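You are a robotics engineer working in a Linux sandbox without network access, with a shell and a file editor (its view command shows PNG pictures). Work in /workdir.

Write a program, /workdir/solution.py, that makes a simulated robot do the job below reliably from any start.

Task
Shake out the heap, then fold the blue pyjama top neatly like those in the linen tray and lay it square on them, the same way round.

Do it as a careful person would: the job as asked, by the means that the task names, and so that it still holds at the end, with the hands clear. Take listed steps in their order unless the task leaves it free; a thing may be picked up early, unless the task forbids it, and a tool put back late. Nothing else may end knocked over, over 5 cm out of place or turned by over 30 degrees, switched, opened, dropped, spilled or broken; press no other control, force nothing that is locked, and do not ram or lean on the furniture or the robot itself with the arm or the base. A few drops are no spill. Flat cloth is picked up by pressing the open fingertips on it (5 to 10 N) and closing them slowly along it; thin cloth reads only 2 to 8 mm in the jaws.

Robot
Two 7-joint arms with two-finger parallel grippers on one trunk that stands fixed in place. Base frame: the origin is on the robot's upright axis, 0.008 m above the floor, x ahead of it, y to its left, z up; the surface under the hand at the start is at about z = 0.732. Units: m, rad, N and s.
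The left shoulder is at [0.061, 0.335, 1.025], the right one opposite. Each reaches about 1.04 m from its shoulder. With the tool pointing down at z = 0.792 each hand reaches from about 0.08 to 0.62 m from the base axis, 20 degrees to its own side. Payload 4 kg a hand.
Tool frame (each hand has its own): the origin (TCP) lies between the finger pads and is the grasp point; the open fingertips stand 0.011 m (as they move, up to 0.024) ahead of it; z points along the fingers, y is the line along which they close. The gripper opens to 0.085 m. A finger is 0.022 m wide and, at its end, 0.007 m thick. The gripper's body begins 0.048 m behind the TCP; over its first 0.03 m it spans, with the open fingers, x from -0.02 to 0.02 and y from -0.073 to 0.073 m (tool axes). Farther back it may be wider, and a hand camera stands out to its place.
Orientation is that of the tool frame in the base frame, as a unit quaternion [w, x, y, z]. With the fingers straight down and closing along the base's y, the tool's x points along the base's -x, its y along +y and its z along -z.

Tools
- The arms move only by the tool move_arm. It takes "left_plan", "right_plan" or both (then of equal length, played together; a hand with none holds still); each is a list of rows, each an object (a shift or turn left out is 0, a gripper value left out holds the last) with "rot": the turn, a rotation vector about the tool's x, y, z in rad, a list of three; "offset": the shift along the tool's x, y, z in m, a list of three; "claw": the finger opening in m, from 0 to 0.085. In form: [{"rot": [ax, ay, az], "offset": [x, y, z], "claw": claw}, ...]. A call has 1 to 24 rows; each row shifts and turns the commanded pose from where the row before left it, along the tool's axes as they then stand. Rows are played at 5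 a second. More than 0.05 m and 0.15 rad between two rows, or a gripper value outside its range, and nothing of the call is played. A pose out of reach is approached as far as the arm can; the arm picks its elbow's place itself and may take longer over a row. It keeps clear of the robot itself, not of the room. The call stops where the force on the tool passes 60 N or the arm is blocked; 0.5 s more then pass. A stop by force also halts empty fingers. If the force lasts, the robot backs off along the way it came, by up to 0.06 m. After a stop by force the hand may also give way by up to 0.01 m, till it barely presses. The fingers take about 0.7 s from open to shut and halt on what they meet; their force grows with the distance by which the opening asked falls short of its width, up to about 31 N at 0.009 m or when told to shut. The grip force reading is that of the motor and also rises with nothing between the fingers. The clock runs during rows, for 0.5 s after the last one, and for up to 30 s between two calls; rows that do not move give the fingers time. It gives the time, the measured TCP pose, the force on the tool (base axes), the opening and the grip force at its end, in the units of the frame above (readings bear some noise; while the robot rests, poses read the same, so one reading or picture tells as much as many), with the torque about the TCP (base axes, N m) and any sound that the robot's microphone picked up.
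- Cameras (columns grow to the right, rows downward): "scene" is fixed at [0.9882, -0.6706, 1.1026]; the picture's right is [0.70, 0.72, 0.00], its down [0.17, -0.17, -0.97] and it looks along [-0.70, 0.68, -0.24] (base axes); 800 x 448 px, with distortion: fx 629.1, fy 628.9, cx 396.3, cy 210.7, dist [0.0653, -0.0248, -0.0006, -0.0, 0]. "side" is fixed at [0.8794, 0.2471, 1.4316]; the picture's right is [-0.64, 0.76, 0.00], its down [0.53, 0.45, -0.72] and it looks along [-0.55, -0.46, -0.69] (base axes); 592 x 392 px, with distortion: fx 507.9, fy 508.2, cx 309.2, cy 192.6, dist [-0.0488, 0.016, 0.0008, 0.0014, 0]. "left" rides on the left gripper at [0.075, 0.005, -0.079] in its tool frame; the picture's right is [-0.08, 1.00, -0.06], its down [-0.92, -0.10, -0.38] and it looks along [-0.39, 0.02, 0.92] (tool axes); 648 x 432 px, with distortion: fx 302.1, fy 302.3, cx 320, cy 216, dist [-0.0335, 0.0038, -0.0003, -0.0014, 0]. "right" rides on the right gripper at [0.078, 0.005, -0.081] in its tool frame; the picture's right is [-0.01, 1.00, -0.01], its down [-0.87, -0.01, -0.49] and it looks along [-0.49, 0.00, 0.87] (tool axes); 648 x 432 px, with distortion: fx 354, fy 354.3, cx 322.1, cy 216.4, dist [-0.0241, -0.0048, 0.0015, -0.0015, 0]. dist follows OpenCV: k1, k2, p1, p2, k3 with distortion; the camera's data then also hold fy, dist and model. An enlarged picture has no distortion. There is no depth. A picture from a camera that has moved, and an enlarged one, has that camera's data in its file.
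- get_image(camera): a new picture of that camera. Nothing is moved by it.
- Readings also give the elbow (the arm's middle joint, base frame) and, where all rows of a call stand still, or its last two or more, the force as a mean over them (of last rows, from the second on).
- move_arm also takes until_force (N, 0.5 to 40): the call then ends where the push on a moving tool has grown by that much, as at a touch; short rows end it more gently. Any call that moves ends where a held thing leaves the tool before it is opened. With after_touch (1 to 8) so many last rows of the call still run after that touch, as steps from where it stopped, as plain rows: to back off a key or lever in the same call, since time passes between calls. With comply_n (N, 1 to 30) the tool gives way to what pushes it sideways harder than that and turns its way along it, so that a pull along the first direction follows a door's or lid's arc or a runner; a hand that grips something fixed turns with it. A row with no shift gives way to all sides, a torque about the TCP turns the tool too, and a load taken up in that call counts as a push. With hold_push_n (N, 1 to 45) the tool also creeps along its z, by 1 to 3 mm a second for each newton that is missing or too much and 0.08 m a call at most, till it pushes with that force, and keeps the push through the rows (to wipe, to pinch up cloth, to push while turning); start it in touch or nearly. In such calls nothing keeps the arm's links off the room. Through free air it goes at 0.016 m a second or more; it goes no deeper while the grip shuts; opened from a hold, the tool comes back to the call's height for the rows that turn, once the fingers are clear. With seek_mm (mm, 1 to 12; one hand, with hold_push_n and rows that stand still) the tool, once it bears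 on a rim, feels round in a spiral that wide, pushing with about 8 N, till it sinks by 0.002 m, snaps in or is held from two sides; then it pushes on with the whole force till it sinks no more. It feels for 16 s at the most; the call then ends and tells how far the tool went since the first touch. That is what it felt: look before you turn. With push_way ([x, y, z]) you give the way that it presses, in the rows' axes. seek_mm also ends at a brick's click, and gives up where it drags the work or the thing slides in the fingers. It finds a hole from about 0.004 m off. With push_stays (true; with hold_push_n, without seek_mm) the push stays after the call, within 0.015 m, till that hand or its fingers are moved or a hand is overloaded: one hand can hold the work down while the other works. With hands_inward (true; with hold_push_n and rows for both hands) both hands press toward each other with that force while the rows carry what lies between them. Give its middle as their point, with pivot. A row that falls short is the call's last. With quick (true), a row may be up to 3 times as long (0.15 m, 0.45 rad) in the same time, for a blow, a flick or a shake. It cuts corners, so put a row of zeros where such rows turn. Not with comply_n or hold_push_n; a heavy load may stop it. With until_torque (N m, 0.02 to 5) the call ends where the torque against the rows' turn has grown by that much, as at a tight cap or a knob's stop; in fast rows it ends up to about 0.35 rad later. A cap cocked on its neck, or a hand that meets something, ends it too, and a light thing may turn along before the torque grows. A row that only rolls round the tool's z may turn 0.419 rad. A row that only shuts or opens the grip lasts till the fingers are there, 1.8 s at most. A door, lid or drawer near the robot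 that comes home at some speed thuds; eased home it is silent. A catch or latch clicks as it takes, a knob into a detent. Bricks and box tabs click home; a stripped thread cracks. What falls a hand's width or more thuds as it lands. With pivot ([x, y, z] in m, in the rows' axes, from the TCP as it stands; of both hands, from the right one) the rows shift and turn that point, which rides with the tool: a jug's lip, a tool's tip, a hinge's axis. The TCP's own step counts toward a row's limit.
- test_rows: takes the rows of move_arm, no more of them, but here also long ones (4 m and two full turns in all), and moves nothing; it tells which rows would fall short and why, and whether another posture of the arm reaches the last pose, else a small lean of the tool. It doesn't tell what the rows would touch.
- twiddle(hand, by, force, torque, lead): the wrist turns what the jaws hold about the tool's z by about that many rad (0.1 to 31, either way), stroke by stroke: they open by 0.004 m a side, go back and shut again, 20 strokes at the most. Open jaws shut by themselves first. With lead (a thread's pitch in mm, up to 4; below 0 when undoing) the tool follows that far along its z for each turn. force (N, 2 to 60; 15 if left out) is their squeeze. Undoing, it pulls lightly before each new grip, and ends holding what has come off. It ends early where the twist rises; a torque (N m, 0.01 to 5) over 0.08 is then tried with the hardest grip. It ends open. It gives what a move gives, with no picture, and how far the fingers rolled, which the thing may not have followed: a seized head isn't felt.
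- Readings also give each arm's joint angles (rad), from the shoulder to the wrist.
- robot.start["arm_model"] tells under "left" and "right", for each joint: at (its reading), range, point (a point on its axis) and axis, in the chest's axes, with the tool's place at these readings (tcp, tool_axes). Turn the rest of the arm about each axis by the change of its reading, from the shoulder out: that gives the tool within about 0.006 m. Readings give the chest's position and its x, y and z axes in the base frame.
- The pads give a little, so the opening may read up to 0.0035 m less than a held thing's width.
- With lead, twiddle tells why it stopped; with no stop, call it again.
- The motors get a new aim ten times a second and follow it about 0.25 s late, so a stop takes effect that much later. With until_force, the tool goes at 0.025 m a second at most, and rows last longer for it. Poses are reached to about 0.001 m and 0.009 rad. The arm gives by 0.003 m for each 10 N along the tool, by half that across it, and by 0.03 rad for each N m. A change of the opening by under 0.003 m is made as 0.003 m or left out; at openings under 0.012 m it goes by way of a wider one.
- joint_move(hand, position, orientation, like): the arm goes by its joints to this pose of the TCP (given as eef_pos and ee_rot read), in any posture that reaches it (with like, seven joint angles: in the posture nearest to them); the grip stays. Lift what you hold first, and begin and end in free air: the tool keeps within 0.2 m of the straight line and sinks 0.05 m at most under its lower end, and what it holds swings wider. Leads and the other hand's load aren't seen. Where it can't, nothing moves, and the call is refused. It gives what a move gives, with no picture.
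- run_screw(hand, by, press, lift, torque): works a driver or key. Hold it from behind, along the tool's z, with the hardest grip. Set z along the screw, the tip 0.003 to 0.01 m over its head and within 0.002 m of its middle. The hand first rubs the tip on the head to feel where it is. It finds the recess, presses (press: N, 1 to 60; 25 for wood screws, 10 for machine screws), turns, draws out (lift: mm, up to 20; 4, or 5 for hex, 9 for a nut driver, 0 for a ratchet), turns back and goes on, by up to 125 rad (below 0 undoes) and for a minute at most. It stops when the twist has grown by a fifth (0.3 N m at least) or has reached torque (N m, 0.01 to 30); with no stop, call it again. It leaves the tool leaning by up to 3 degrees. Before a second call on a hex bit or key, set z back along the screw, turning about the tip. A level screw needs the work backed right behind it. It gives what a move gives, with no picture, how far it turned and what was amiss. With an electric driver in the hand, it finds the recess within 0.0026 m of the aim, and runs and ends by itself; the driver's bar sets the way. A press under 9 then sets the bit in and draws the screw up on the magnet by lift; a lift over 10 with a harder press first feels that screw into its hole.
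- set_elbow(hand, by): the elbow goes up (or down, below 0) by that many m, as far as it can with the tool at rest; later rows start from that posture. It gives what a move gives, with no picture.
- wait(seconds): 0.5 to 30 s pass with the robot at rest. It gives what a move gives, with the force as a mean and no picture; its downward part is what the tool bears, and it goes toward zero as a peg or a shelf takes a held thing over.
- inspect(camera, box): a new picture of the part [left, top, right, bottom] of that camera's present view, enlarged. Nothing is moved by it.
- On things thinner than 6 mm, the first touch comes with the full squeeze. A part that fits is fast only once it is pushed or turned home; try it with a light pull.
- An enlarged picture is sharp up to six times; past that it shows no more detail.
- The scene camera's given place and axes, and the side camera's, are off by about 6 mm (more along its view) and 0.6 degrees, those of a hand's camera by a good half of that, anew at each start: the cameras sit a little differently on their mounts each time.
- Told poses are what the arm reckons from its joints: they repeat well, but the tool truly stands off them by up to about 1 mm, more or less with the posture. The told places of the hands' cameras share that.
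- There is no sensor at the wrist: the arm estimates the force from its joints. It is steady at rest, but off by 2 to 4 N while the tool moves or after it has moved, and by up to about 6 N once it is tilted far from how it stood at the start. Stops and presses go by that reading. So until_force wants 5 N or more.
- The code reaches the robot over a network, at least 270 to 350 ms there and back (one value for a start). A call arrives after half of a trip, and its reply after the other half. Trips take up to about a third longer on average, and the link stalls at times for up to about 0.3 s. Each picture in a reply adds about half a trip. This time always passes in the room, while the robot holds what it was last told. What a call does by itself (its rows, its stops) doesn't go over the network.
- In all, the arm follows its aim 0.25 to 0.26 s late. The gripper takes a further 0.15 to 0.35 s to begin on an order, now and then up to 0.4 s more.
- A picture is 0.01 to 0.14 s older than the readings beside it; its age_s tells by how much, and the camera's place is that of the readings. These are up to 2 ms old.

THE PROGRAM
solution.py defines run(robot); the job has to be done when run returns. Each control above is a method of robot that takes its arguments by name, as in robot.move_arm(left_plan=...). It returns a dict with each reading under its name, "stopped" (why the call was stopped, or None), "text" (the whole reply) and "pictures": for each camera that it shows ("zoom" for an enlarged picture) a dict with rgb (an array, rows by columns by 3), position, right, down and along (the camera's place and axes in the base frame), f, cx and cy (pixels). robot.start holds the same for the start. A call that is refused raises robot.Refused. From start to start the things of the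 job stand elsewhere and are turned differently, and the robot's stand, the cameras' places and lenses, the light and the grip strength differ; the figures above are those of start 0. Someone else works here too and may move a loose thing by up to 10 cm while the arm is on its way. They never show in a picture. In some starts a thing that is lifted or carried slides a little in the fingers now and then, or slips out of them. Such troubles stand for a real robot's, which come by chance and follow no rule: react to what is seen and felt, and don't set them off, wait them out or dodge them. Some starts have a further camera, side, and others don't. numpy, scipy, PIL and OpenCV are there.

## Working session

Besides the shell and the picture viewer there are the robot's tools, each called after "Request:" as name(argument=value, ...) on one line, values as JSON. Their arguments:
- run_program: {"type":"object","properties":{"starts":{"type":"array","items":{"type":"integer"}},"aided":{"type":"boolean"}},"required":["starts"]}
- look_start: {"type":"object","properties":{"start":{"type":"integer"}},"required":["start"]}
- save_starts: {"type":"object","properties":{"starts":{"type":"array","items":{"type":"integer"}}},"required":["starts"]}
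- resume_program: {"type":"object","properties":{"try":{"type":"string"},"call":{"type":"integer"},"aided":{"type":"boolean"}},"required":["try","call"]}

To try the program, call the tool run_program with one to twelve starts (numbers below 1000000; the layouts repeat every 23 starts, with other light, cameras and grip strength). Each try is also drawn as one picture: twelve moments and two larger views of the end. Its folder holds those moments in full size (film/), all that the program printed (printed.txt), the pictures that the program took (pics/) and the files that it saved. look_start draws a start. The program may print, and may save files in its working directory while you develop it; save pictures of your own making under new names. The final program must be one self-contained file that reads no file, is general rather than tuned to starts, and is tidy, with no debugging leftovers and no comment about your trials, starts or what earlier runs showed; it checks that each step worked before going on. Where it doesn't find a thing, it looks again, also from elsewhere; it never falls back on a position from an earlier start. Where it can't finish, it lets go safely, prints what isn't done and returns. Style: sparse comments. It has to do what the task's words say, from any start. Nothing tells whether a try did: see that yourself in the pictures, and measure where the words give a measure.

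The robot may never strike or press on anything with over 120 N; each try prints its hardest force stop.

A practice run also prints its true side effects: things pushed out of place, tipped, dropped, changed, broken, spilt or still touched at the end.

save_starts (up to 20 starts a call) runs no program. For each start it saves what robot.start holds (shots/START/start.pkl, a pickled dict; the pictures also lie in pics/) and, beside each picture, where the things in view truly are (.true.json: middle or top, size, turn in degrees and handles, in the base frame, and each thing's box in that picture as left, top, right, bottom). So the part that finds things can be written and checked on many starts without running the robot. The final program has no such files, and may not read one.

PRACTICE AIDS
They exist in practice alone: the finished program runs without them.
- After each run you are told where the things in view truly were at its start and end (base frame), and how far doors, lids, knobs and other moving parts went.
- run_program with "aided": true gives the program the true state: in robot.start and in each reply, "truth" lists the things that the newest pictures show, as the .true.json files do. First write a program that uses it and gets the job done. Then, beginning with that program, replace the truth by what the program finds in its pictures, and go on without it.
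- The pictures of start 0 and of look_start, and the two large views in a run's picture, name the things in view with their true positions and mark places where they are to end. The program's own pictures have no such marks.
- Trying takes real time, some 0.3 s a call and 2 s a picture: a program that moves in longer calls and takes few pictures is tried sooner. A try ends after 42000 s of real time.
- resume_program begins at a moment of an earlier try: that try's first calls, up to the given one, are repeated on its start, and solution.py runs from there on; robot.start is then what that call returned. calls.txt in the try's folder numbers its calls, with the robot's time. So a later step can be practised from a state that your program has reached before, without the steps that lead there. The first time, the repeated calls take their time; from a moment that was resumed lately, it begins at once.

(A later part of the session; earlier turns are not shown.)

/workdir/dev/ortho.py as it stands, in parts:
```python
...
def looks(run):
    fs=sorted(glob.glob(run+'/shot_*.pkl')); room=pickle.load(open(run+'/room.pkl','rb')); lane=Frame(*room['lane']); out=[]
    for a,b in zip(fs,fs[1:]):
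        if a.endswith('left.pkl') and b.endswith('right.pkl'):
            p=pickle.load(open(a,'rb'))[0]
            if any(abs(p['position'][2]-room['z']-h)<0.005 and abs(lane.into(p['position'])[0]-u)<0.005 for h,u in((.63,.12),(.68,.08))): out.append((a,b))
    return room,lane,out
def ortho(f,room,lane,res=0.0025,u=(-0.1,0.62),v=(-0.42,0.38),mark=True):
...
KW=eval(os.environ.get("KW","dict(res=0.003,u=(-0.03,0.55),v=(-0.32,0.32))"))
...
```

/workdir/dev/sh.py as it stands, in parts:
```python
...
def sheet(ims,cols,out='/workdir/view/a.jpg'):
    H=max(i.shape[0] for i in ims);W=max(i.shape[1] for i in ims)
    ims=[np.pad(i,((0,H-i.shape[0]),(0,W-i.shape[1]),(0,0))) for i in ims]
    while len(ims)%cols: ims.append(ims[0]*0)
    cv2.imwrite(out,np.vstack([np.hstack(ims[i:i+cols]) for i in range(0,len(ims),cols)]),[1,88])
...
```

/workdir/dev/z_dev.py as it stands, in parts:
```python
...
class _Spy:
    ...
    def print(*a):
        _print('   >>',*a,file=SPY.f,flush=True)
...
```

```bash
cd /workdir/dev; cat lg.sh; cat meas.py; cat crop.py; cat ortho.py; for s in 8 9 10 11 12 13 14 15 16 17 18 19; do echo == $s; grep '>>' ../runs/015_start$s/log.txt | tail -n +2 | cut -c6-170; done
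```

```text
#!/bin/bash
for r in "$@"; do echo $r; grep -E '>>|hold_push' /workdir/runs/$r/log.txt | grep -v "{'" | sed 's/push_way=[^|]*//; s/ey[^|]*//g; s/move_arm.*hold_push_n//' | cut -c1-200; done
import sys
sys.path.insert(0,'/workdir/dev')
from ortho import *
np.set_printoptions(precision=0,suppress=True,linewidth=200)
def meas(f,run):
    p,t,r=load(f); room=pickle.load(open(run+'/room.pkl','rb'))
    o=t['blue pyjama top']; gs=[v for k,v in t.items() if k.startswith('folded')]
    if not gs: return None
    gr=max(gs,key=lambda v:v['centre'][2]); fr=Frame(gr['centre'],gr['yaw']+90); top=gr['foot_top_z'][1]; W,L=gr['size'][:2]
    V=View(p,room['tints']['right']); z=top+0.012
    a=np.arange(.15,-.15,-.001); U,Wd=np.meshgrid(a,a,indexing='ij'); P=fr.out(np.stack([U,Wd],-1))
    px=V.pixels(np.dstack([P,np.full(U.shape,z)])).astype(np.float32)
    im=cv2.remap(p['rgb'][:,:,::-1].copy(),px,None,cv2.INTER_CUBIC)
    m=ndimage.binary_fill_holes(largest(cv2.remap((V.blue()|morph(V.yellow(),cv2.MORPH_DILATE,2)).astype(np.float32),px,None,cv2.INTER_LINEAR)>.5))
    if m.sum()<1000: return None
    pts=np.c_[U[m],Wd[m]]; box,size=tight_box(pts,0)
    ws=[m[abs(a-u)<.01].any(0).sum() for u in(-.08,-.03,.02,.07)]
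    e=np.array([pts[:,0].max()-L/2,-pts[:,0].min()-L/2,pts[:,1].max()-W/2,-pts[:,1].min()-W/2])*1000
    print('%-10s'%f.split('start')[-1].replace('/shot','')[:-10],gr['name'][7:10],'dsize',(size-[L,W])*1000,'turn %.0f'%box.head,'fill %.2f'%(m.sum()*1e-6/size.prod()),'far,near,l,r',e,'w',*ws,'neck',fr.into(o['neck'])*1000,'hem',*(fr.into(np.array(o['own_corners'][:2]))*1000),'thick %.0f'%((o['top_z']-top)*1000),o['lies_open'])
    cv2.rectangle(im,(int(150-W*500),int(150-L*500)),(int(150+W*500),int(150+L*500)),(0,0,255),1)
    for c,col in zip(o['own_corners'],[(0,0,255),(0,128,255),(0,160,0),(0,255,0)]):
        q=150-fr.into(np.array(c))*1000; cv2.circle(im,(int(q[1]),int(q[0])),2,col,-1)
    cv2.putText(im,f.split('start')[-1].replace('/shot','')[:-10],(3,14),0,.5,(0,0,255),1)
    return im
if __name__=='__main__':
    ims=[]
    for run in sys.argv[1:]:
        f=run if run.endswith('pkl') else sorted(glob.glob(run+'/shot_*_right.pkl'))[-1]
        im=meas(f,os.path.dirname(f))
        if im is not None: ims.append(im)
    sheet(ims,min(5,len(ims)))
import sys
sys.path.insert(0,'/workdir/dev')
from ortho import *
def crop(f,size=400,half=0.2):
    p,t,r=load(f); V=View(p); o=t.get('blue pyjama top')
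    if not o: return np.zeros((size,size,3),np.uint8)
    c=np.array(o['centre']); px=V.pixels(c); s=size/2/(half*p['f']/((c-V.origin)@V.axes[2]))
    im=cv2.warpAffine(p['rgb'][:,:,::-1].copy(),np.array([[s,0,size/2-s*px[0]],[0,s,size/2-s*px[1]]]),(size,size),flags=cv2.INTER_CUBIC)
    cv2.putText(im,f.split('runs/')[-1].replace('shot_','').replace('start','')[:-4],(3,14),0,.5,(0,0,255),1)
    return im
if __name__=='__main__': sheet([crop(f,int(sys.argv[2])) for f in sys.argv[3:]],int(sys.argv[1]))
import sys,glob,pickle,re,os
sys.path.insert(0,'/workdir/dev')
from sh import *
ns={}
exec(''.join(open('/workdir/dev/'+f).read() for f in('a_motion.py','b_view.py')),ns)
globals().update({k:v for k,v in ns.items() if not k.startswith('__')})
def looks(run):
    fs=sorted(glob.glob(run+'/shot_*.pkl')); room=pickle.load(open(run+'/room.pkl','rb')); lane=Frame(*room['lane']); out=[]
    for a,b in zip(fs,fs[1:]):
        if a.endswith('left.pkl') and b.endswith('right.pkl'):
            p=pickle.load(open(a,'rb'))[0]
            if any(abs(p['position'][2]-room['z']-h)<0.005 and abs(lane.into(p['position'])[0]-u)<0.005 for h,u in((.63,.12),(.68,.08))): out.append((a,b))
    return room,lane,out
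def ortho(f,room,lane,res=0.0025,u=(-0.1,0.62),v=(-0.42,0.38),mark=True):
    p,t,r=load(f); V=View(p)
    U,W=np.meshgrid(np.arange(u[1],u[0],-res),np.arange(v[1],v[0],-res),indexing='ij')
    P=lane.out(np.stack([U,W],-1)); px=V.pixels(np.dstack([P,np.full(U.shape,room['z']+0.01)])).astype(np.float32)
    im=cv2.remap(p['rgb'][:,:,::-1].copy(),px,None,cv2.INTER_LINEAR)
    o=t.get('blue pyjama top')
    if o and mark:
        def pt(c):
            a=lane.into(np.array(c)); return int((v[1]-a[1])/res),int((u[1]-a[0])/res)
        for c,col in zip(o['own_corners'],[(0,0,255),(0,128,255),(0,160,0),(0,255,0)]): cv2.circle(im,pt(c),3,col,-1)
        cv2.circle(im,pt(o['neck']),3,(255,0,255),-1)
        cv2.putText(im,'%s %s'%(f.split('start')[-1].replace('/shot_',' ')[:-9],o['lies_open']),(3,14),0,.45,(0,0,255),1)
    return im
KW=eval(os.environ.get("KW","dict(res=0.003,u=(-0.03,0.55),v=(-0.32,0.32))"))
if __name__=='__main__':
    ims=[]; n=int(sys.argv[1])
    for run in sys.argv[2:]:
        room,lane,L=looks(run)
        row=[ortho(a,room,lane,**KW) for a,b in L[-n:]]
        ims+=row+[row[0]*0]*(n-len(row))
    sheet(ims,n if n>3 else 2*n)
== 8
 tub [0.801 0.239] -15.75 [0.245 0.314]
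 tub [1.002 0.229] -2.75 [0.262 0.311]
 print share 0.0 1.0 -46.079689606270136
 rumple [-0.002 -0.015  0.003 -0.001]
 print share 0.3448275862068966 0.6124137931034482 -46.079689606270136
 rumple [ 0.001 -0.008 -0.029  0.   ]
 edge 0.004942587666019752 [0.02 0.   0.01]
 print share 0.30482758620689654 0.6606896551724138 -46.079689606270136
 rumple [0.031 0.011 0.022 0.004]
 print share 0.33379310344827584 0.6220689655172413 -46.079689606270136
 rumple [-0.005 -0.015 -0.025 -0.004]
 edge 0.0017258385249741652 [ 0.003 -0.006 -0.001]
 edge 3.7755636035568824e-05 [ 0.009 -0.007  0.004]
 tray [ 0.562 -0.386] -12.154022319719294 [0.305 0.267] [ 0.569 -0.259]
 tray [ 0.569 -0.26 ] -12.154022319719294 [0.306 0.267] [ 0.569 -0.259]
 strip [0.427 0.181] -2.25 0.9178736801552533 0.04349999999999998 0.03956022883264365
 untidy [ 0.383 -0.045 -0.192  0.624  0.191  0.58   0.049 -0.2    0.509  0.753  0.238]
 untidy [ 0.383 -0.03  -0.212  0.501  0.171  0.471  0.041 -0.265  0.435  0.519  0.155]
 tray [ 0.568 -0.261] -12.12781367448918 [0.306 0.266] [ 0.562 -0.386]
 tray [ 0.562 -0.386] -12.12781367448918 [0.306 0.266] [ 0.562 -0.386]
 tub [1.001 0.229] -2.75 [0.261 0.311]
 tub [0.82  0.239] -16.25 [0.249 0.318]
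== 9
 tub [0.814 0.222] 1.5 [0.256 0.322]
 tub [1.009 0.183] -6.5 [0.264 0.324]
 print share 0.24275862068965517 0.7048275862068966 -90.0
 rumple [ 0.027 -0.005  0.     0.005]
 STUCK the fingers caught no cloth
 print share 0.3158620689655172 0.6317241379310344 -90.0
 rumple [-0.007  0.001 -0.017  0.001]
 edge 0.002118926459932864 [ 0.004 -0.009 -0.002]
 edge 0.005294498366458825 [ 0.007 -0.015  0.   ]
 print share 0.31448275862068964 0.6303448275862069 -90.0
 rumple [ 0.015 -0.014 -0.014 -0.005]
 rumple [-0.008 -0.005 -0.045 -0.008]
 edge 0.013384974686605659 [ 0.009 -0.005  0.006]
 STUCK the arms were stopped
 Not done: the top does not lie neatly folded on the pile
 tub [1.026 0.19 ] -5.0 [0.265 0.324]
 BARRED the other arm 1
 Not done: a move was refused (it found no way there; nothing moved)
== 10
 tub [0.754 0.333] -7.0 [0.253 0.322]
 tub [0.97 0.34] 4.0 [0.219 0.319]
 print share 0.2303448275862069 0.7213793103448276 -90.0
 rumple [ 0.038 -0.004  0.008 -0.004]
 rumple [-0.01  -0.004 -0.033 -0.006]
 edge 0.005627335217052364 [ 0.006 -0.006  0.   ]
 edge 0.004581010546590227 [ 0.002 -0.009  0.002]
 tray [ 0.694 -0.413] 3.7881639540548226 [0.304 0.263] [ 0.683 -0.255]
 tray [ 0.68  -0.254] 4.288163954054823 [0.305 0.264] [ 0.683 -0.255]
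 strip [0.43  0.175] 4.0 0.9338358661046855 0.04280000000000006 0.036121695515258456
 untidy [ 0.262  0.252 -0.304  0.739 -0.042  0.991  0.324 -0.252  0.693  0.468  0.12 ]
 untidy [ 0.19   0.26  -0.264  0.524 -0.074  0.784  0.384 -0.374  0.759  0.164  0.111]
 tray [ 0.68  -0.254] 4.179973810179211 [0.304 0.264] [ 0.694 -0.413]
 tray [ 0.695 -0.415] 4.679973810179211 [0.304 0.264] [ 0.694 -0.413]
 tub [0.97 0.34] 4.0 [0.218 0.319]
 tub [0.775 0.334] -7.0 [0.254 0.323]
== 11
 tub [0.849 0.217] -10.25 [0.251 0.32 ]
 tub [1.002 0.216] -3.75 [0.265 0.315]
 print share 0.26482758620689656 0.6827586206896552 -51.85767201072562
 rumple [ 0.042 -0.013  0.011 -0.005]
 rumple [ 0.002  0.01  -0.03   0.009]
 rumple [-0.008 -0.01  -0.029  0.002]
 edge 0.011082551050986761 [ 0.006 -0.016  0.003]
 print share 0.28551724137931034 0.6731034482758621 -51.85767201072562
 rumple [ 0.002 -0.008 -0.019  0.004]
 rumple [-0.001 -0.01  -0.036  0.004]
 rumple [ 0.001 -0.001 -0.029  0.003]
 print share 0.32 0.6317241379310344 -51.85767201072562
 rumple [ 0.002 -0.007 -0.032  0.01 ]
 rumple [-0.003 -0.011 -0.039  0.002]
 edge 0.016896420929482067 [ 0.009 -0.014  0.006]
 edge 0.011372969838827308 [ 0.002 -0.018  0.004]
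 Not done: the top does not lie neatly folded on the pile
 tub [1.002 0.215] -3.75 [0.266 0.315]
 tub [0.866 0.223] -10.75 [0.251 0.321]
== 12
 tub [0.847 0.264] 0.0 [0.254 0.294]
 tub [0.999 0.255] -2.0 [0.252 0.295]
 print share 0.0 1.0 -58.78865646819354
 print share 0.28413793103448276 0.6731034482758621 -58.78865646819354
 rumple [ 0.033 -0.018  0.005 -0.007]
 print share 0.30344827586206896 0.6524137931034483 -58.78865646819354
 rumple [-0.015 -0.024 -0.047 -0.004]
 edge 0.014846569761231446 [ 0.006 -0.011  0.001]
 edge 0.005841585543637101 [ 0.005 -0.013  0.002]
 tray [ 0.622 -0.479] -27.982075553182572 [0.307 0.267] [ 0.631 -0.261]
 tray [ 0.632 -0.265] -27.482075553182572 [0.308 0.267] [ 0.631 -0.261]
 strip [0.439 0.173] -1.0 0.9421351828323632 0.043200000000000016 0.04458500298557633
 untidy [ 0.474  0.724 -0.027  0.056  0.448  0.78  -0.024 -0.71   1.007  0.585  0.177]
 BARRED the right arm's reach 5
 BARRED the right arm's reach 1
 STUCK a move is barred by the right arm's reach
 tray [ 0.632 -0.263] -27.145954340414377 [0.308 0.27 ] [ 0.622 -0.479]
 tray [ 0.62  -0.475] -26.645954340414377 [0.308 0.272] [ 0.622 -0.479]
 print share 0.25655172413793104 0.7034482758620689 -58.78865646819354
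 rumple [ 0.035 -0.025  0.013 -0.007]
 print share 0.32 0.6372413793103449 -58.78865646819354
 rumple [-0.015 -0.025 -0.047 -0.008]
 edge 0.008800866681300024 [ 0.005 -0.009  0.003]
 edge 0.00012511121399085305 [ 0.008 -0.014  0.004]
 tray [ 0.618 -0.477] -27.145954340414377 [0.307 0.267] [ 0.63  -0.261]
 tray [ 0.628 -0.263] -27.145954340414377 [0.307 0.268] [ 0.63  -0.261]
 strip [0.438 0.186] -1.0 0.8825732285409721 0.043399999999999994 0.044737239805176965
 untidy [ 0.131  0.633  0.058  0.57   0.189  1.203  0.248 -0.719  0.632  0.902  0.222]
 untidy [ 0.199  0.493  0.034  0.425  0.233  0.918  0.201 -0.738  0.464  0.688  0.241]
 tray [ 0.628 -0.263] -27.022008872593815 [0.307 0.268] [ 0.618 -0.477]
 tray [ 0.617 -0.473] -26.522008872593815 [0.307 0.267] [ 0.618 -0.477]
 tub [0.999 0.255] -2.0 [0.252 0.295]
 tub [0.864 0.263] -1.0 [0.254 0.291]
== 13
 tub [0.768 0.389] 5.75 [0.253 0.319]
 tub [0.97  0.408] 5.75 [0.219 0.321]
 print share 0.263448275862069 0.6896551724137931 -90.0
 rumple [ 0.018 -0.018  0.002 -0.006]
 print share 0.3006896551724138 0.6593103448275862 -90.0
 rumple [-0.016 -0.021 -0.042 -0.005]
 edge 0.009575412445664656 [ 0.005 -0.004  0.   ]
 edge 0.0011834079763479591 [ 0.002 -0.003  0.003]
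 tray [ 0.702 -0.362] -15.65708776761906 [0.306 0.267] [ 0.688 -0.21 ]
 tray [ 0.686 -0.208] -15.65708776761906 [0.306 0.267] [ 0.688 -0.21 ]
 strip [0.442 0.174] 5.25 0.9363265335663942 0.04359999999999997 0.043320984912544214
 untidy [ 0.493  0.554 -0.049  0.064  0.444  0.618 -0.09  -0.498  0.776  0.337  0.248]
 BARRED the right arm's reach 5
 BARRED the right arm's reach 1
 STUCK a move is barred by the right arm's reach
 tray [ 0.687 -0.208] -15.31892209699098 [0.307 0.267] [ 0.702 -0.362]
 tray [ 0.699 -0.359] -15.31892209699098 [0.306 0.266] [ 0.702 -0.362]
 print share 0.3103448275862069 0.6537931034482759 -90.0
 STUCK the top could not be spread out flat
 Not done: the top does not lie neatly folded on the pile
 tub [0.97  0.408] 5.75 [0.219 0.321]
 tub [0.792 0.393] 5.25 [0.253 0.318]
== 14
 tub [0.842 0.252] -17.5 [0.254 0.325]
 tub [1.025 0.245] -5.0 [0.265 0.324]
 print share 0.0 1.0 -80.0524569773708
 rumple [-0.022 -0.024 -0.031 -0.001]
 edge 0.005150160617701146 [ 0.004  0.004 -0.001]
 edge 0.011481682145918074 [0.006 0.002 0.004]
 tray [ 0.623 -0.381] -28.148167894064393 [0.31 0.27] [ 0.637 -0.228]
 tray [ 0.639 -0.232] -28.648167894064393 [0.31 0.27] [ 0.637 -0.228]
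 strip [0.27  0.121] -6.5 0.6375125549187081 0.04200000000000004 0.04951226115555951
 BARRED the right arm's reach 5
 BARRED the right arm's reach 1
 STUCK a move is barred by the right arm's reach
 tray [ 0.648 -0.216] -28.382938878554373 [0.311 0.306] [ 0.623 -0.381]
 tray [ 0.608 -0.34 ] -36.38293887855437 [0.309 0.306] [ 0.623 -0.381]
 tray [ 0.608 -0.339] -36.38293887855437 [0.31  0.309] [ 0.623 -0.381]
 tray [ 0.608 -0.338] -36.38293887855437 [0.309 0.309] [ 0.623 -0.381]
 STUCK the tray is not where it should be
 Not done: the top does not lie neatly folded on the pile
 tray [ 0.608 -0.339] -36.38293887855437 [0.31 0.31] [ 0.623 -0.381]
 tray [ 0.608 -0.339] -36.38293887855437 [0.31  0.309] [ 0.623 -0.381]
 tray [ 0.608 -0.339] -35.88293887855437 [0.311 0.308] [ 0.623 -0.381]
 tray [ 0.608 -0.338] -36.38293887855437 [0.31 0.31] [ 0.623 -0.381]
 Not done: the tray is not where it should be
 tub [1.025 0.245] -5.0 [0.265 0.324]
 tub [1.025 0.244] -5.0 [0.266 0.324]
 tub [0.851 0.248] -17.5 [0.255 0.325]
== 15
 tub [0.811 0.3  ] 23.0 [0.232 0.323]
 tub [0.972 0.277] 3.0 [0.262 0.323]
 tub [0.988 0.278] 3.0 [0.23  0.323]
 print share 0.0 1.0 -86.39592397761943
 rumple [-0.017 -0.024 -0.03  -0.007]
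 edge 0.010504433474741108 [ 0.006  0.    -0.002]
 edge 0.007608822061391397 [ 0.006 -0.003  0.005]
 tray [ 0.636 -0.369] -2.030364619011242 [0.307 0.266] [ 0.628 -0.253]
 tray [ 0.628 -0.255] -2.030364619011242 [0.306 0.266] [ 0.628 -0.253]
 strip [0.451 0.184] 0.0 0.8851621250912101 0.04270000000000007 0.045147298600694885
 untidy [ 0.519  0.441 -0.197  0.198  0.321  0.639 -0.279  0.188  0.275  0.458  0.008]
 untidy [ 0.519  0.36  -0.197  0.121  0.322  0.481 -0.296  0.195  0.274  0.393  0.009]
 tray [ 0.629 -0.255] -2.103508998074415 [0.308 0.267] [ 0.636 -0.369]
 tray [ 0.636 -0.367] -2.103508998074415 [0.307 0.267] [ 0.636 -0.369]
 tub [0.987 0.278] 3.0 [0.23  0.323]
 tub [0.852 0.314] 22.5 [0.23  0.323]
 tub [0.811 0.298] 23.0 [0.231 0.323]
== 16
 tub [0.785 0.317] 1.25 [0.252 0.284]
 tub [1.003 0.321] 0.75 [0.253 0.28 ]
 tub [1.014 0.321] 0.75 [0.23 0.28]
 print share 0.0 1.0 -67.48508326511958
 BARRED the wall 7
 rumple [-0.011 -0.012 -0.016 -0.007]
 edge 0.005793578689933081 [ 0.006 -0.008  0.002]
 edge 0.010982166095829811 [ 0.006 -0.017  0.004]
 print share 0.263448275862069 0.6827586206896552 -67.48508326511958
 rumple [ 0.036 -0.012  0.001 -0.005]
 print share 0.3020689655172414 0.6565517241379311 -67.48508326511958
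 rumple [-0.005 -0.013 -0.035  0.005]
 rumple [-0.001 -0.012 -0.036  0.004]
 edge -0.000259827628683605 [ 0.005 -0.01  -0.002]
 edge 0.00469625077142208 [ 0.002 -0.014 -0.002]
 tray [ 0.666 -0.351] -4.517046850450442 [0.306 0.266] [ 0.663 -0.235]
 tray [ 0.664 -0.231] -5.017046850450442 [0.307 0.266] [ 0.663 -0.235]
 strip [0.433 0.171] -0.25 0.9535318172847733 0.04259999999999997 0.04335721141374582
 untidy [ 0.119  0.057 -0.409  0.447 -0.29   0.504  0.255 -0.31   0.615  0.953  0.111]
 untidy [ 0.187  0.065 -0.403  0.354 -0.216  0.42   0.175 -0.341  0.599  0.798  0.111]
 tray [ 0.664 -0.231] -5.141297585880934 [0.305 0.265] [ 0.666 -0.351]
 tray [ 0.661 -0.346] -5.141297585880934 [0.306 0.266] [ 0.666 -0.351]
 tub [1.015 0.321] 0.75 [0.229 0.28 ]
 tub [0.809 0.32 ] 0.75 [0.252 0.277]
== 17
 tub [0.815 0.226] -4.5 [0.253 0.323]
 tub [1.011 0.206] -6.0 [0.265 0.323]
 print share 0.2896551724137931 0.6717241379310345 -67.11237219726746
 rumple [ 0.041 -0.008  0.016 -0.007]
 print share 0.3310344827586207 0.6344827586206897 -67.11237219726746
 rumple [ 0.003 -0.015 -0.03   0.003]
 STUCK the fingers caught no cloth
 STUCK the top slipped from the fingers
 print share 0.2993103448275862 0.670344827586207 -67.11237219726746
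 STUCK the top could not be spread out flat
 rumple [ 0.035 -0.005  0.016 -0.005]
 rumple [ 0.002 -0.008 -0.034  0.006]
 rumple [-0.001 -0.017 -0.034 -0.002]
 edge 0.007488400521876003 [ 0.003 -0.009  0.001]
 edge -0.0004747136035170736 [ 0.003 -0.006  0.001]
 tray [ 0.64  -0.487] -7.848520618841146 [0.302 0.264] [ 0.662 -0.268]
 tray [ 0.664 -0.271] -7.848520618841146 [0.303 0.264] [ 0.662 -0.268]
 strip [0.433 0.177] -2.5 0.9358437413998565 0.04059999999999997 0.03634719897095129
 untidy [ 0.458  0.585  0.03   0.257  0.488  0.843  0.384 -0.649  0.902  0.249  0.223]
 untidy [ 0.467  0.489  0.038  0.257  0.505  0.746  0.381 -0.602  0.741  0.249  0.274]
 tray [ 0.664 -0.271] -7.803986625074572 [0.303 0.264] [ 0.64  -0.487]
 tray [ 0.641 -0.487] -7.803986625074572 [0.303 0.264] [ 0.64  -0.487]
 tub [1.01  0.206] -6.0 [0.265 0.323]
 tub [0.831 0.226] -5.0 [0.254 0.323]
== 18
 tub [0.812 0.226] 12.0 [0.255 0.325]
 tub [0.989 0.185] -3.5 [0.261 0.325]
 STUCK the fingers caught no cloth
 print share 0.0 1.0 -68.81112858452074
 BARRED the wall 7
 BARRED the wall 7
 rumple [-0.02  -0.021 -0.027 -0.003]
 edge 0.0006445923746958707 [ 0.002 -0.001  0.001]
 edge -0.0011728668417203157 [ 0.002 -0.006  0.   ]
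 tray [ 0.626 -0.445] -23.799948543873125 [0.305 0.265] [ 0.639 -0.263]
 tray [ 0.64  -0.262] -24.299948543873125 [0.306 0.265] [ 0.639 -0.263]
 strip [0.442 0.183] -4.5 0.9144707834427847 0.043399999999999994 0.0378400597220212
 untidy [ 0.302 -0.05   0.055  1.366  0.357  1.316 -0.172  0.234  0.152  1.166  0.255]
 untidy [ 0.272 -0.011  0.051  0.913  0.322  0.902 -0.173 -0.006  0.166  0.509  0.218]
 tray [ 0.641 -0.261] -24.35719989281753 [0.305 0.265] [ 0.626 -0.445]
 tray [ 0.625 -0.441] -24.35719989281753 [0.306 0.265] [ 0.626 -0.445]
 tub [0.989 0.184] -3.5 [0.261 0.325]
 tub [0.827 0.227] 11.0 [0.255 0.326]
== 19
 tub [0.784 0.275] -16.0 [0.254 0.325]
 tub [0.991 0.267] 0.0 [0.252 0.324]
 print share 0.0 1.0 -76.94683226209001
 rumple [-0.02  -0.024 -0.034 -0.005]
 edge 0.002809727340215005 [ 0.004 -0.001 -0.003]
 edge 0.0023114927309701118 [ 0.02  -0.004  0.002]
 print share 0.35172413793103446 0.6013793103448276 -76.94683226209001
 rumple [-0.014 -0.001 -0.012  0.007]
 rumple [-0.022 -0.023 -0.044 -0.004]
 edge 0.0040707017010962465 [0.003 0.002 0.003]
 edge 0.0032983062244067705 [ 0.006 -0.004  0.002]
 tray [ 0.658 -0.459] -16.31266901534291 [0.306 0.268] [ 0.657 -0.26 ]
 tray [ 0.657 -0.264] -16.81266901534291 [0.308 0.269] [ 0.657 -0.26 ]
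 strip [0.444 0.182] 4.0 0.9115097616644804 0.04239999999999999 0.04830491214360222
 untidy [ 0.068  0.056 -0.123  0.703 -0.055  0.759  0.132  0.182  0.458  1.029  0.259]
 untidy [ 0.088  0.133 -0.123  0.625 -0.035  0.759  0.113  0.119  0.539  0.869  0.259]
 tray [ 0.657 -0.264] -16.59778885866188 [0.308 0.268] [ 0.658 -0.459]
 tray [ 0.656 -0.457] -16.59778885866188 [0.307 0.268] [ 0.658 -0.459]
 tub [0.991 0.267] 0.5 [0.252 0.326]
 tub [0.8   0.269] -16.0 [0.254 0.325]
```

```bash
cd /workdir/dev && grep -n -B14 -A30 'the arms were stopped' ../runs/015_start9/log.txt | cut -c1-330
```

```text
224-#204 [6357s] t=None get_image camera=scene
225-#205 [6400s] t=618.1 move_arm left_plan=13 right_plan=13 | L [0.852 0.112 0.775] F[-0.7 -3.3  0.3] w3.9 ey0.28 q[ 0.1  1.2 -0.2  0.8  0.1  0.6 -0.2] | R [0.493 0.141 0.775] F[ 0.6 -1.5 -2.3] w3.9 ey0.02 q[ 1.2  1.1  0.4  1.2  0.2  0.9 -1.2]
226-#206 [6426s] t=620.7 move_arm left_plan=7 right_plan=7 | L [0.857 0.165 0.841] F[ 1.3 -1.  -1.7] w19.9 ey0.32 q[ 0.   1.1 -0.3  0.8  0.1  0.7 -0.2] | R [0.497 0.193 0.841] F[ 1.7  0.  -2.1] w19.9 ey0.02 q[ 1.2  1.1  0.4  0.9  0.2  1.2 -1.2]
227-#207 [6429s] t=623.8 move_arm left_plan=5 right_plan=5 quick=True | L [0.483 0.199 1.308] F[-0.5 -1.5  0.9] w85.0 ey0.33 q[ 0.2  0.  -0.3  1.1  0.2  1.5 -0.4] | R [ 0.451 -0.076  1.285] F[ 0.  -1.1 -0.9] w85.0 ey-0.28 q[ 1.1  0.1  0.4  1.1  0.3  1.6 -0.7]
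228-#208 [6430s] t=None get_image camera=left
229-#209 [6431s] t=None get_image camera=right
230-   >> edge 0.013384974686605659 [ 0.009 -0.005  0.006]
231-#210 [6441s] t=629.0 move_arm left_plan=9 right_plan=9 quick=True | L [ 0.483 -0.006  0.767] F[ 0.  -1.7  0.5] w45.2 ey0.13 q[ 0.8  0.8 -0.1  1.8  1.   0.4 -1.7] | R [ 0.849 -0.016  0.768] F[ 1.5  1.2 -1.9] w45.2 ey-0.12 q[ 0.6  1.3  0.3  0.6 -0.1  0.7 -0.5]
232-#211 [6470s] t=632.1 move_arm left_plan=7 right_plan=7 hold_push_n=8 push_way=[-0.4535952038407259, 0.0016971147237477484, 0.8912062111842023] | L [0.484 0.014 0.766] F[ 0.3 -2.   9.5] w3.1 ey0.13 q[ 0.8  0.8 -0.   1.9  1.   0.3 -1.7] | R [0.853 0.008 0.766] F[ 1.1 -0.8  7.7] w8.2 ey-0.11 q[ 0.6  1.4  0.3  0.5 -0.1  0.8 -0.6
233-#212 [6505s] t=635.7 move_arm left_plan=9 right_plan=9 | L [0.48  0.134 0.91 ] F[ 1.9 -1.4 -0.8] w3.1 ey0.29 q[ 0.3  0.4 -0.3  2.   0.7  0.6 -1.1] | R [0.855 0.121 0.894] F[ 1.  -0.3 -0.4] w3.5 ey-0.08 q[ 0.7  1.2  0.4  0.7 -0.1  0.5 -0.7]
234-#213 [6509s] t=None get_image camera=side
235-#214 [6514s] t=None get_image camera=scene
236-#215 [6552s] t=639.4 move_arm left_plan=11 right_plan=11 | L [0.48  0.022 0.778] F[ 2.  -2.1  0.5] w3.1 ey0.09 q[ 0.8  0.9 -0.2  1.6  0.9  1.  -1.5] | R [0.858 0.013 0.768] F[1.7 0.4 1.6] w3.5 ey-0.20 q[ 0.3  1.2 -0.1  0.8 -0.2  0.4 -0.3]
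237-      !! stopped in row 10 (right hand): the force on the tool passed its limit at 132 N (the readings are from after the stop); the commanded pose is now the measured one
238:   >> STUCK the arms were stopped
239-#216 [6574s] t=642.3 move_arm left_plan=4 right_plan=4 | L [0.465 0.009 0.842] F[ 1.  -2.9  0.1] w35.1 ey0.11 q[ 0.9  0.8 -0.2  1.6  0.8  1.1 -1.4] | R [0.835 0.002 0.827] F[ 0.2 -2.  -0.5] w35.5 ey-0.21 q[ 0.3  1.1 -0.1  1.  -0.2  0.4 -0.3]
240-   >> Not done: the top does not lie neatly folded on the pile
241-#217 [6576s] t=645.1 move_arm left_plan=4 quick=True | L [0.612 0.238 1.176] F[ 0.  -2.3  0. ] w85.0 ey0.33 q[ 0.   0.2 -0.2  1.4  0.2  1.  -0.3]
242-#218 [6577s] t=None get_image camera=left
243-#219 [6579s] t=647.6 move_arm left_plan=2 quick=True | L [0.792 0.212 1.177] F[ 0.3 -0.4  0.9] w85.0 ey0.30 q[ 0.1  0.7 -0.2  0.5  0.3  1.3 -0.3]
244-#220 [6579s] t=None get_image camera=left
245-   >> tub [1.026 0.19 ] -5.0 [0.265 0.324]
246-#221 [6582s] t=651.5 move_arm left_plan=4 quick=True | L [0.955 0.038 0.893] F[ 0.  -1.3  0. ] w45.2 ey0.18 q[ 0.4  1.4 -0.1  0.1  0.4  0.9 -0.4]
247-#222 [6586s] t=656.4 move_arm left_plan=9 until_force=8 | L [0.955 0.037 0.813] F[ 0.3 -1.7  1.3] w45.2 ey0.18 q[ 0.4  1.5 -0.1  0.2  0.4  0.7 -0.5]
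248-#223 [6592s] t=658.8 move_arm left_plan=2 | L [0.955 0.037 0.812] F[ 0.7 -1.7  1.8] w3.9 ey0.18 q[ 0.4  1.5 -0.1  0.2  0.4  0.7 -0.5]
249-   >> BARRED the other arm 1
250-   >> Not done: a move was refused (it found no way there; nothing moved)
251-#224 [6601s] t=663.4 move_arm left_plan=5 right_plan=5 quick=True | L [0.543 0.28  1.234] F[ 1.2 -1.9  0.7] w84.6 ey0.34 q[-0.   0.1 -0.2  1.3  0.1  1.2 -0.2] | R [ 0.501 -0.379  1.238] F[-0.2  0.2 -2.1] w85.0 ey-0.33 q[-0.1 -0.   0.1  1.4 -0.1  1.2  0.2]
```

```bash
cd /workdir/dev && python3 meas.py $(for s in 8 10 12 15 16 17 18 19; do python3 - <<E
import re
L=open('../runs/015_start$s/log.txt').read().split('\n')
ix=[i for i,l in enumerate(L) if 'untidy' in l]
for i in ix[-2:]:
    n=int(re.match(r'#(\d+)',L[i-1]).group(1)); print('../runs/015_start$s/shot_%03d_right.pkl'%n)
E
done)
```

```text
8_204      gre dsize [-6.  8.] turn -3 fill 0.90 far,near,l,r [ 6. -6. -2. 15.] w 169 179 195 202 neck [116. -23.] hem [66. 49.] [ 95. -50.] thick 38 0.28
8_211      gre dsize [-6.  6.] turn -3 fill 0.91 far,near,l,r [ 7. -6. -2. 13.] w 170 179 193 199 neck [116. -23.] hem [66. 49.] [ 95. -49.] thick 38 0.28
10_124     gre dsize [-12.  19.] turn 2 fill 0.91 far,near,l,r [ 1. -8.  3. 18.] w 177 190 201 210 neck [106. -21.] hem [74. 54.] [ 81. -40.] thick 40 0.29
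10_131     gre dsize [-12.  13.] turn 0 fill 0.92 far,near,l,r [ 0. -7.  4. 12.] w 176 191 199 204 neck [106. -20.] hem [73. 55.] [ 81. -38.] thick 40 0.29
12_350     gre dsize [-2. 27.] turn 0 fill 0.87 far,near,l,r [-3.  6. 17. 14.] w 173 195 215 218 neck [108. -24.] hem [61. 88.] [ 74. -25.] thick 49 0.29
12_358     gre dsize [-1. 20.] turn -0 fill 0.89 far,near,l,r [-1.  5. 13. 11.] w 174 193 208 210 neck [108. -24.] hem [61. 84.] [ 74. -25.] thick 49 0.29
15_131     gre dsize [-2. 15.] turn 2 fill 0.90 far,near,l,r [ 9. -4. 14.  5.] w 178 192 203 209 neck [103.  23.] hem [95. 66.] [ 77. -48.] thick 39 0.27
15_139     gre dsize [-2. 12.] turn 2 fill 0.90 far,near,l,r [ 8. -3. 11.  3.] w 178 192 200 204 neck [103.  22.] hem [95. 66.] [ 77. -48.] thick 39 0.28
16_268     gre dsize [-14.  11.] turn 0 fill 0.89 far,near,l,r [  3. -12.   4.  10.] w 171 177 189 204 neck [104.  -7.] hem [81. 34.] [ 97. -44.] thick 41 0.26
16_275     gre dsize [-13.   7.] turn 0 fill 0.90 far,near,l,r [  4. -13.   4.   7.] w 171 176 188 201 neck [105.  -6.] hem [81. 34.] [ 98. -42.] thick 41 0.26
17_221     gre dsize [-0. 14.] turn 4 fill 0.90 far,near,l,r [ 3.  5. 13.  7.] w 173 189 204 205 neck [118.  -8.] hem [61. 75.] [ 71. -51.] thick 43 0.3
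17_229     gre dsize [ 0. 11.] turn 2 fill 0.91 far,near,l,r [3. 5. 9. 7.] w 173 189 202 200 neck [118.  -9.] hem [61. 73.] [ 71. -51.] thick 43 0.3
18_162     gre dsize [-4. 25.] turn -2 fill 0.89 far,near,l,r [ 0.  4.  1. 29.] w 185 200 213 216 neck [105. -16.] hem [85. 56.] [ 85. -74.] thick 46 0.3
18_169     gre dsize [-4. 16.] turn -2 fill 0.91 far,near,l,r [-1.  4.  0. 20.] w 185 199 207 206 neck [103. -15.] hem [85. 56.] [ 77. -71.] thick 46 0.29
19_183     gre dsize [-6. 18.] turn 1 fill 0.89 far,near,l,r [-1. -0.  4. 20.] w 179 190 200 214 neck [103.  -9.] hem [85. 58.] [ 92. -83.] thick 37 0.28
19_190     gre dsize [-6. 16.] turn 2 fill 0.90 far,near,l,r [-1. -0.  4. 18.] w 179 189 198 212 neck [103.  -9.] hem [85. 58.] [ 91. -81.] thick 37 0.28
```

View /workdir/view/a.jpg

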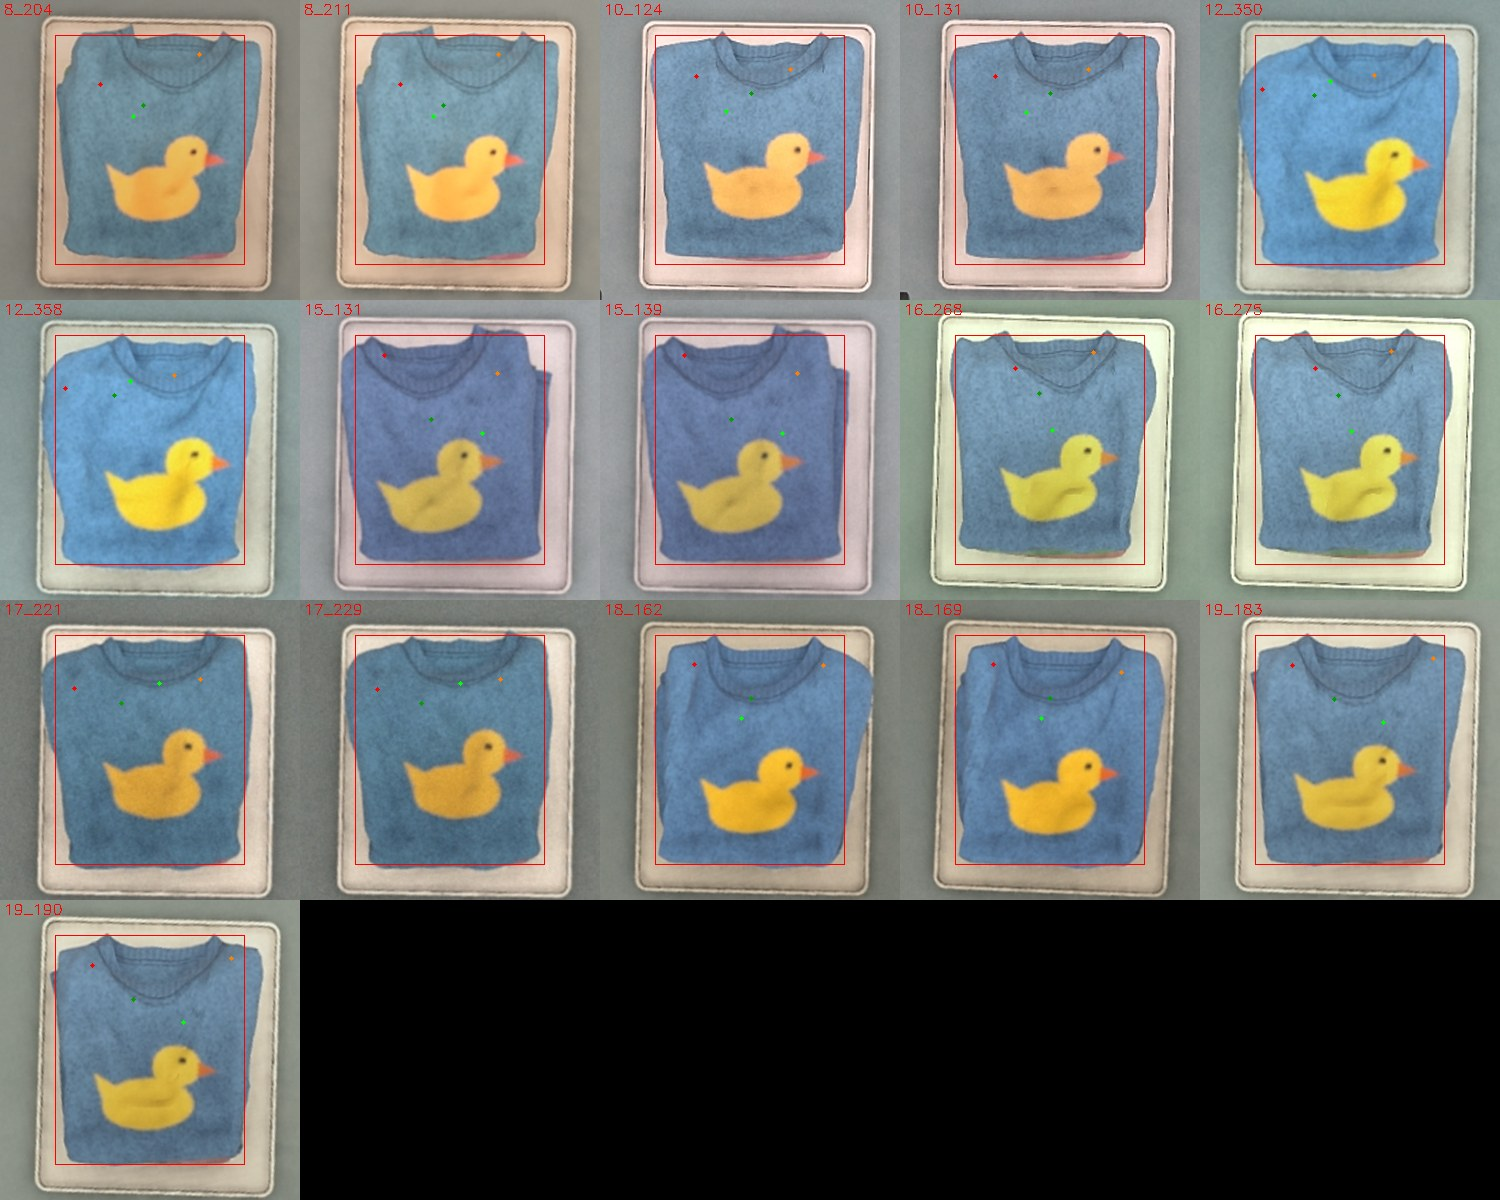

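```bash
cd /workdir/dev && cat sh.py; KW="dict(res=0.0036,u=(-0.03,0.55),v=(-0.3,0.3))" python3 - <<'E'
from ortho import *
ims=[]
for s in (8,9,11,12):
    room,lane,L=looks(f'../runs/015_start{s}')
    row=[ortho(a,room,lane,**KW) for a,b in L][1:]
    row=row[:22]
    ims+=row+[row[0]*0]*(-len(row)%11)
sheet(ims,11)
E
```

```text
import sys,glob,pickle,cv2,numpy as np,os
def load(f):
    p,t,r=pickle.load(open(f,'rb')); p['rgb']=cv2.imdecode(p['rgb'],1)
    if isinstance(t,dict): t=t['things']
    return p,{o['name']:o for o in t or []},r
def sheet(ims,cols,out='/workdir/view/a.jpg'):
    H=max(i.shape[0] for i in ims);W=max(i.shape[1] for i in ims)
    ims=[np.pad(i,((0,H-i.shape[0]),(0,W-i.shape[1]),(0,0))) for i in ims]
    while len(ims)%cols: ims.append(ims[0]*0)
    cv2.imwrite(out,np.vstack([np.hstack(ims[i:i+cols]) for i in range(0,len(ims),cols)]),[1,88])
if __name__=='__main__':
    cols=int(sys.argv[1]);w=int(sys.argv[2]);ims=[]
    for f in sys.argv[3:]:
        im=load(f)[0]['rgb'][:,:,::-1] if f.endswith('pkl') else cv2.imread(f)
        im=cv2.resize(im,(w,w*im.shape[0]//im.shape[1]),interpolation=cv2.INTER_AREA)
        cv2.putText(im,f.split('start')[-1].replace('shot_','')[:-4],(3,14),0,.5,(0,0,255),1)
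        ims.append(im)
    sheet(ims,cols)
```

View /workdir/view/a.jpg

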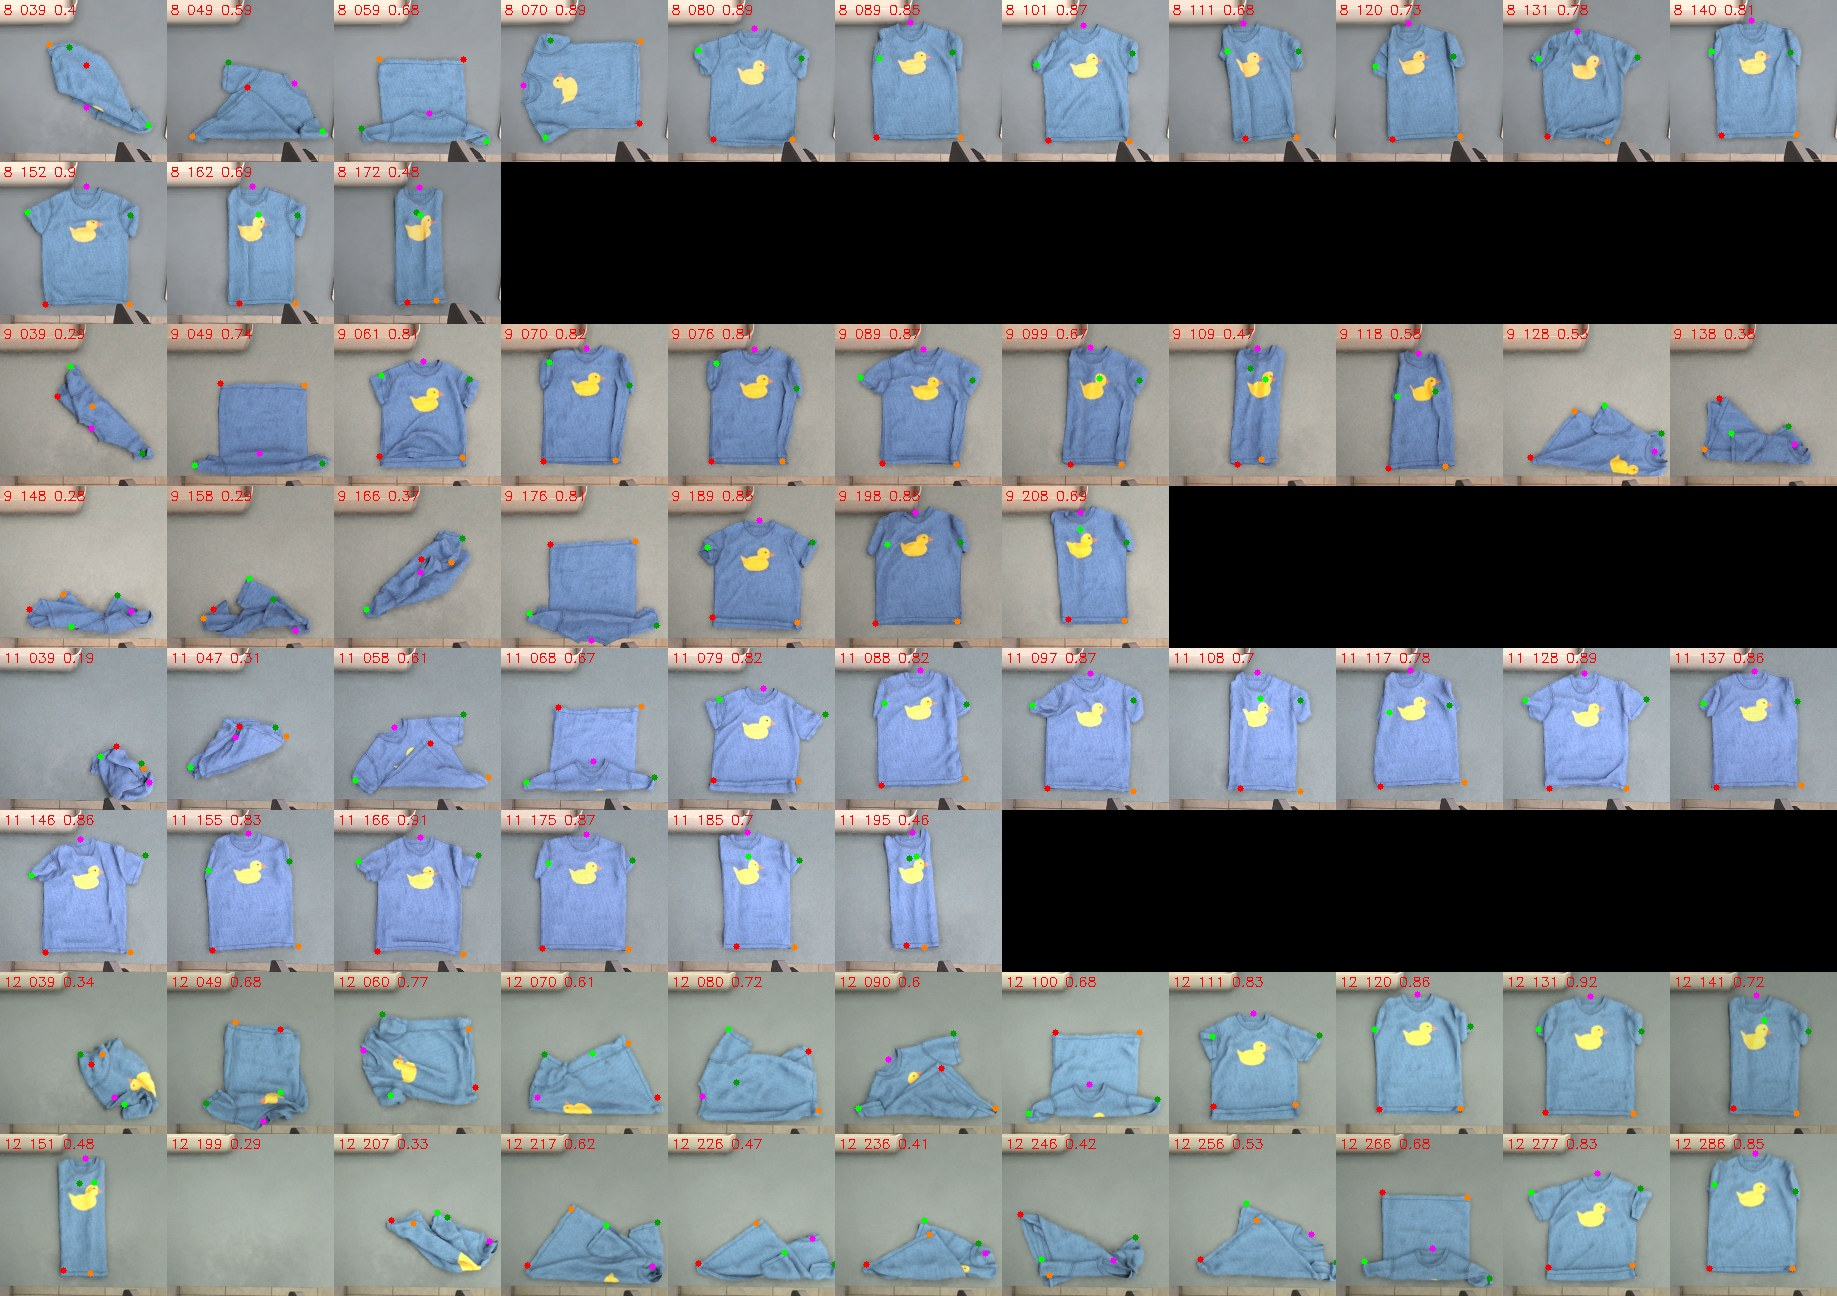

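```bash
cd /workdir/dev && cat > seq.py <<'E'
import os
os.environ.setdefault('KW',"dict(res=0.0036,u=(-0.03,0.55),v=(-0.3,0.3))")
from ortho import *
ims=[]
for s in sys.argv[1:]:
    room,lane,L=looks(f'../runs/{s}')
    ims+=[ortho(a,room,lane,**KW) for a,b in L][1:]
sheet(ims,11)
E
python3 seq.py 015_start{10,13,14,16,17,18,19}
```

```text
(no output)
```

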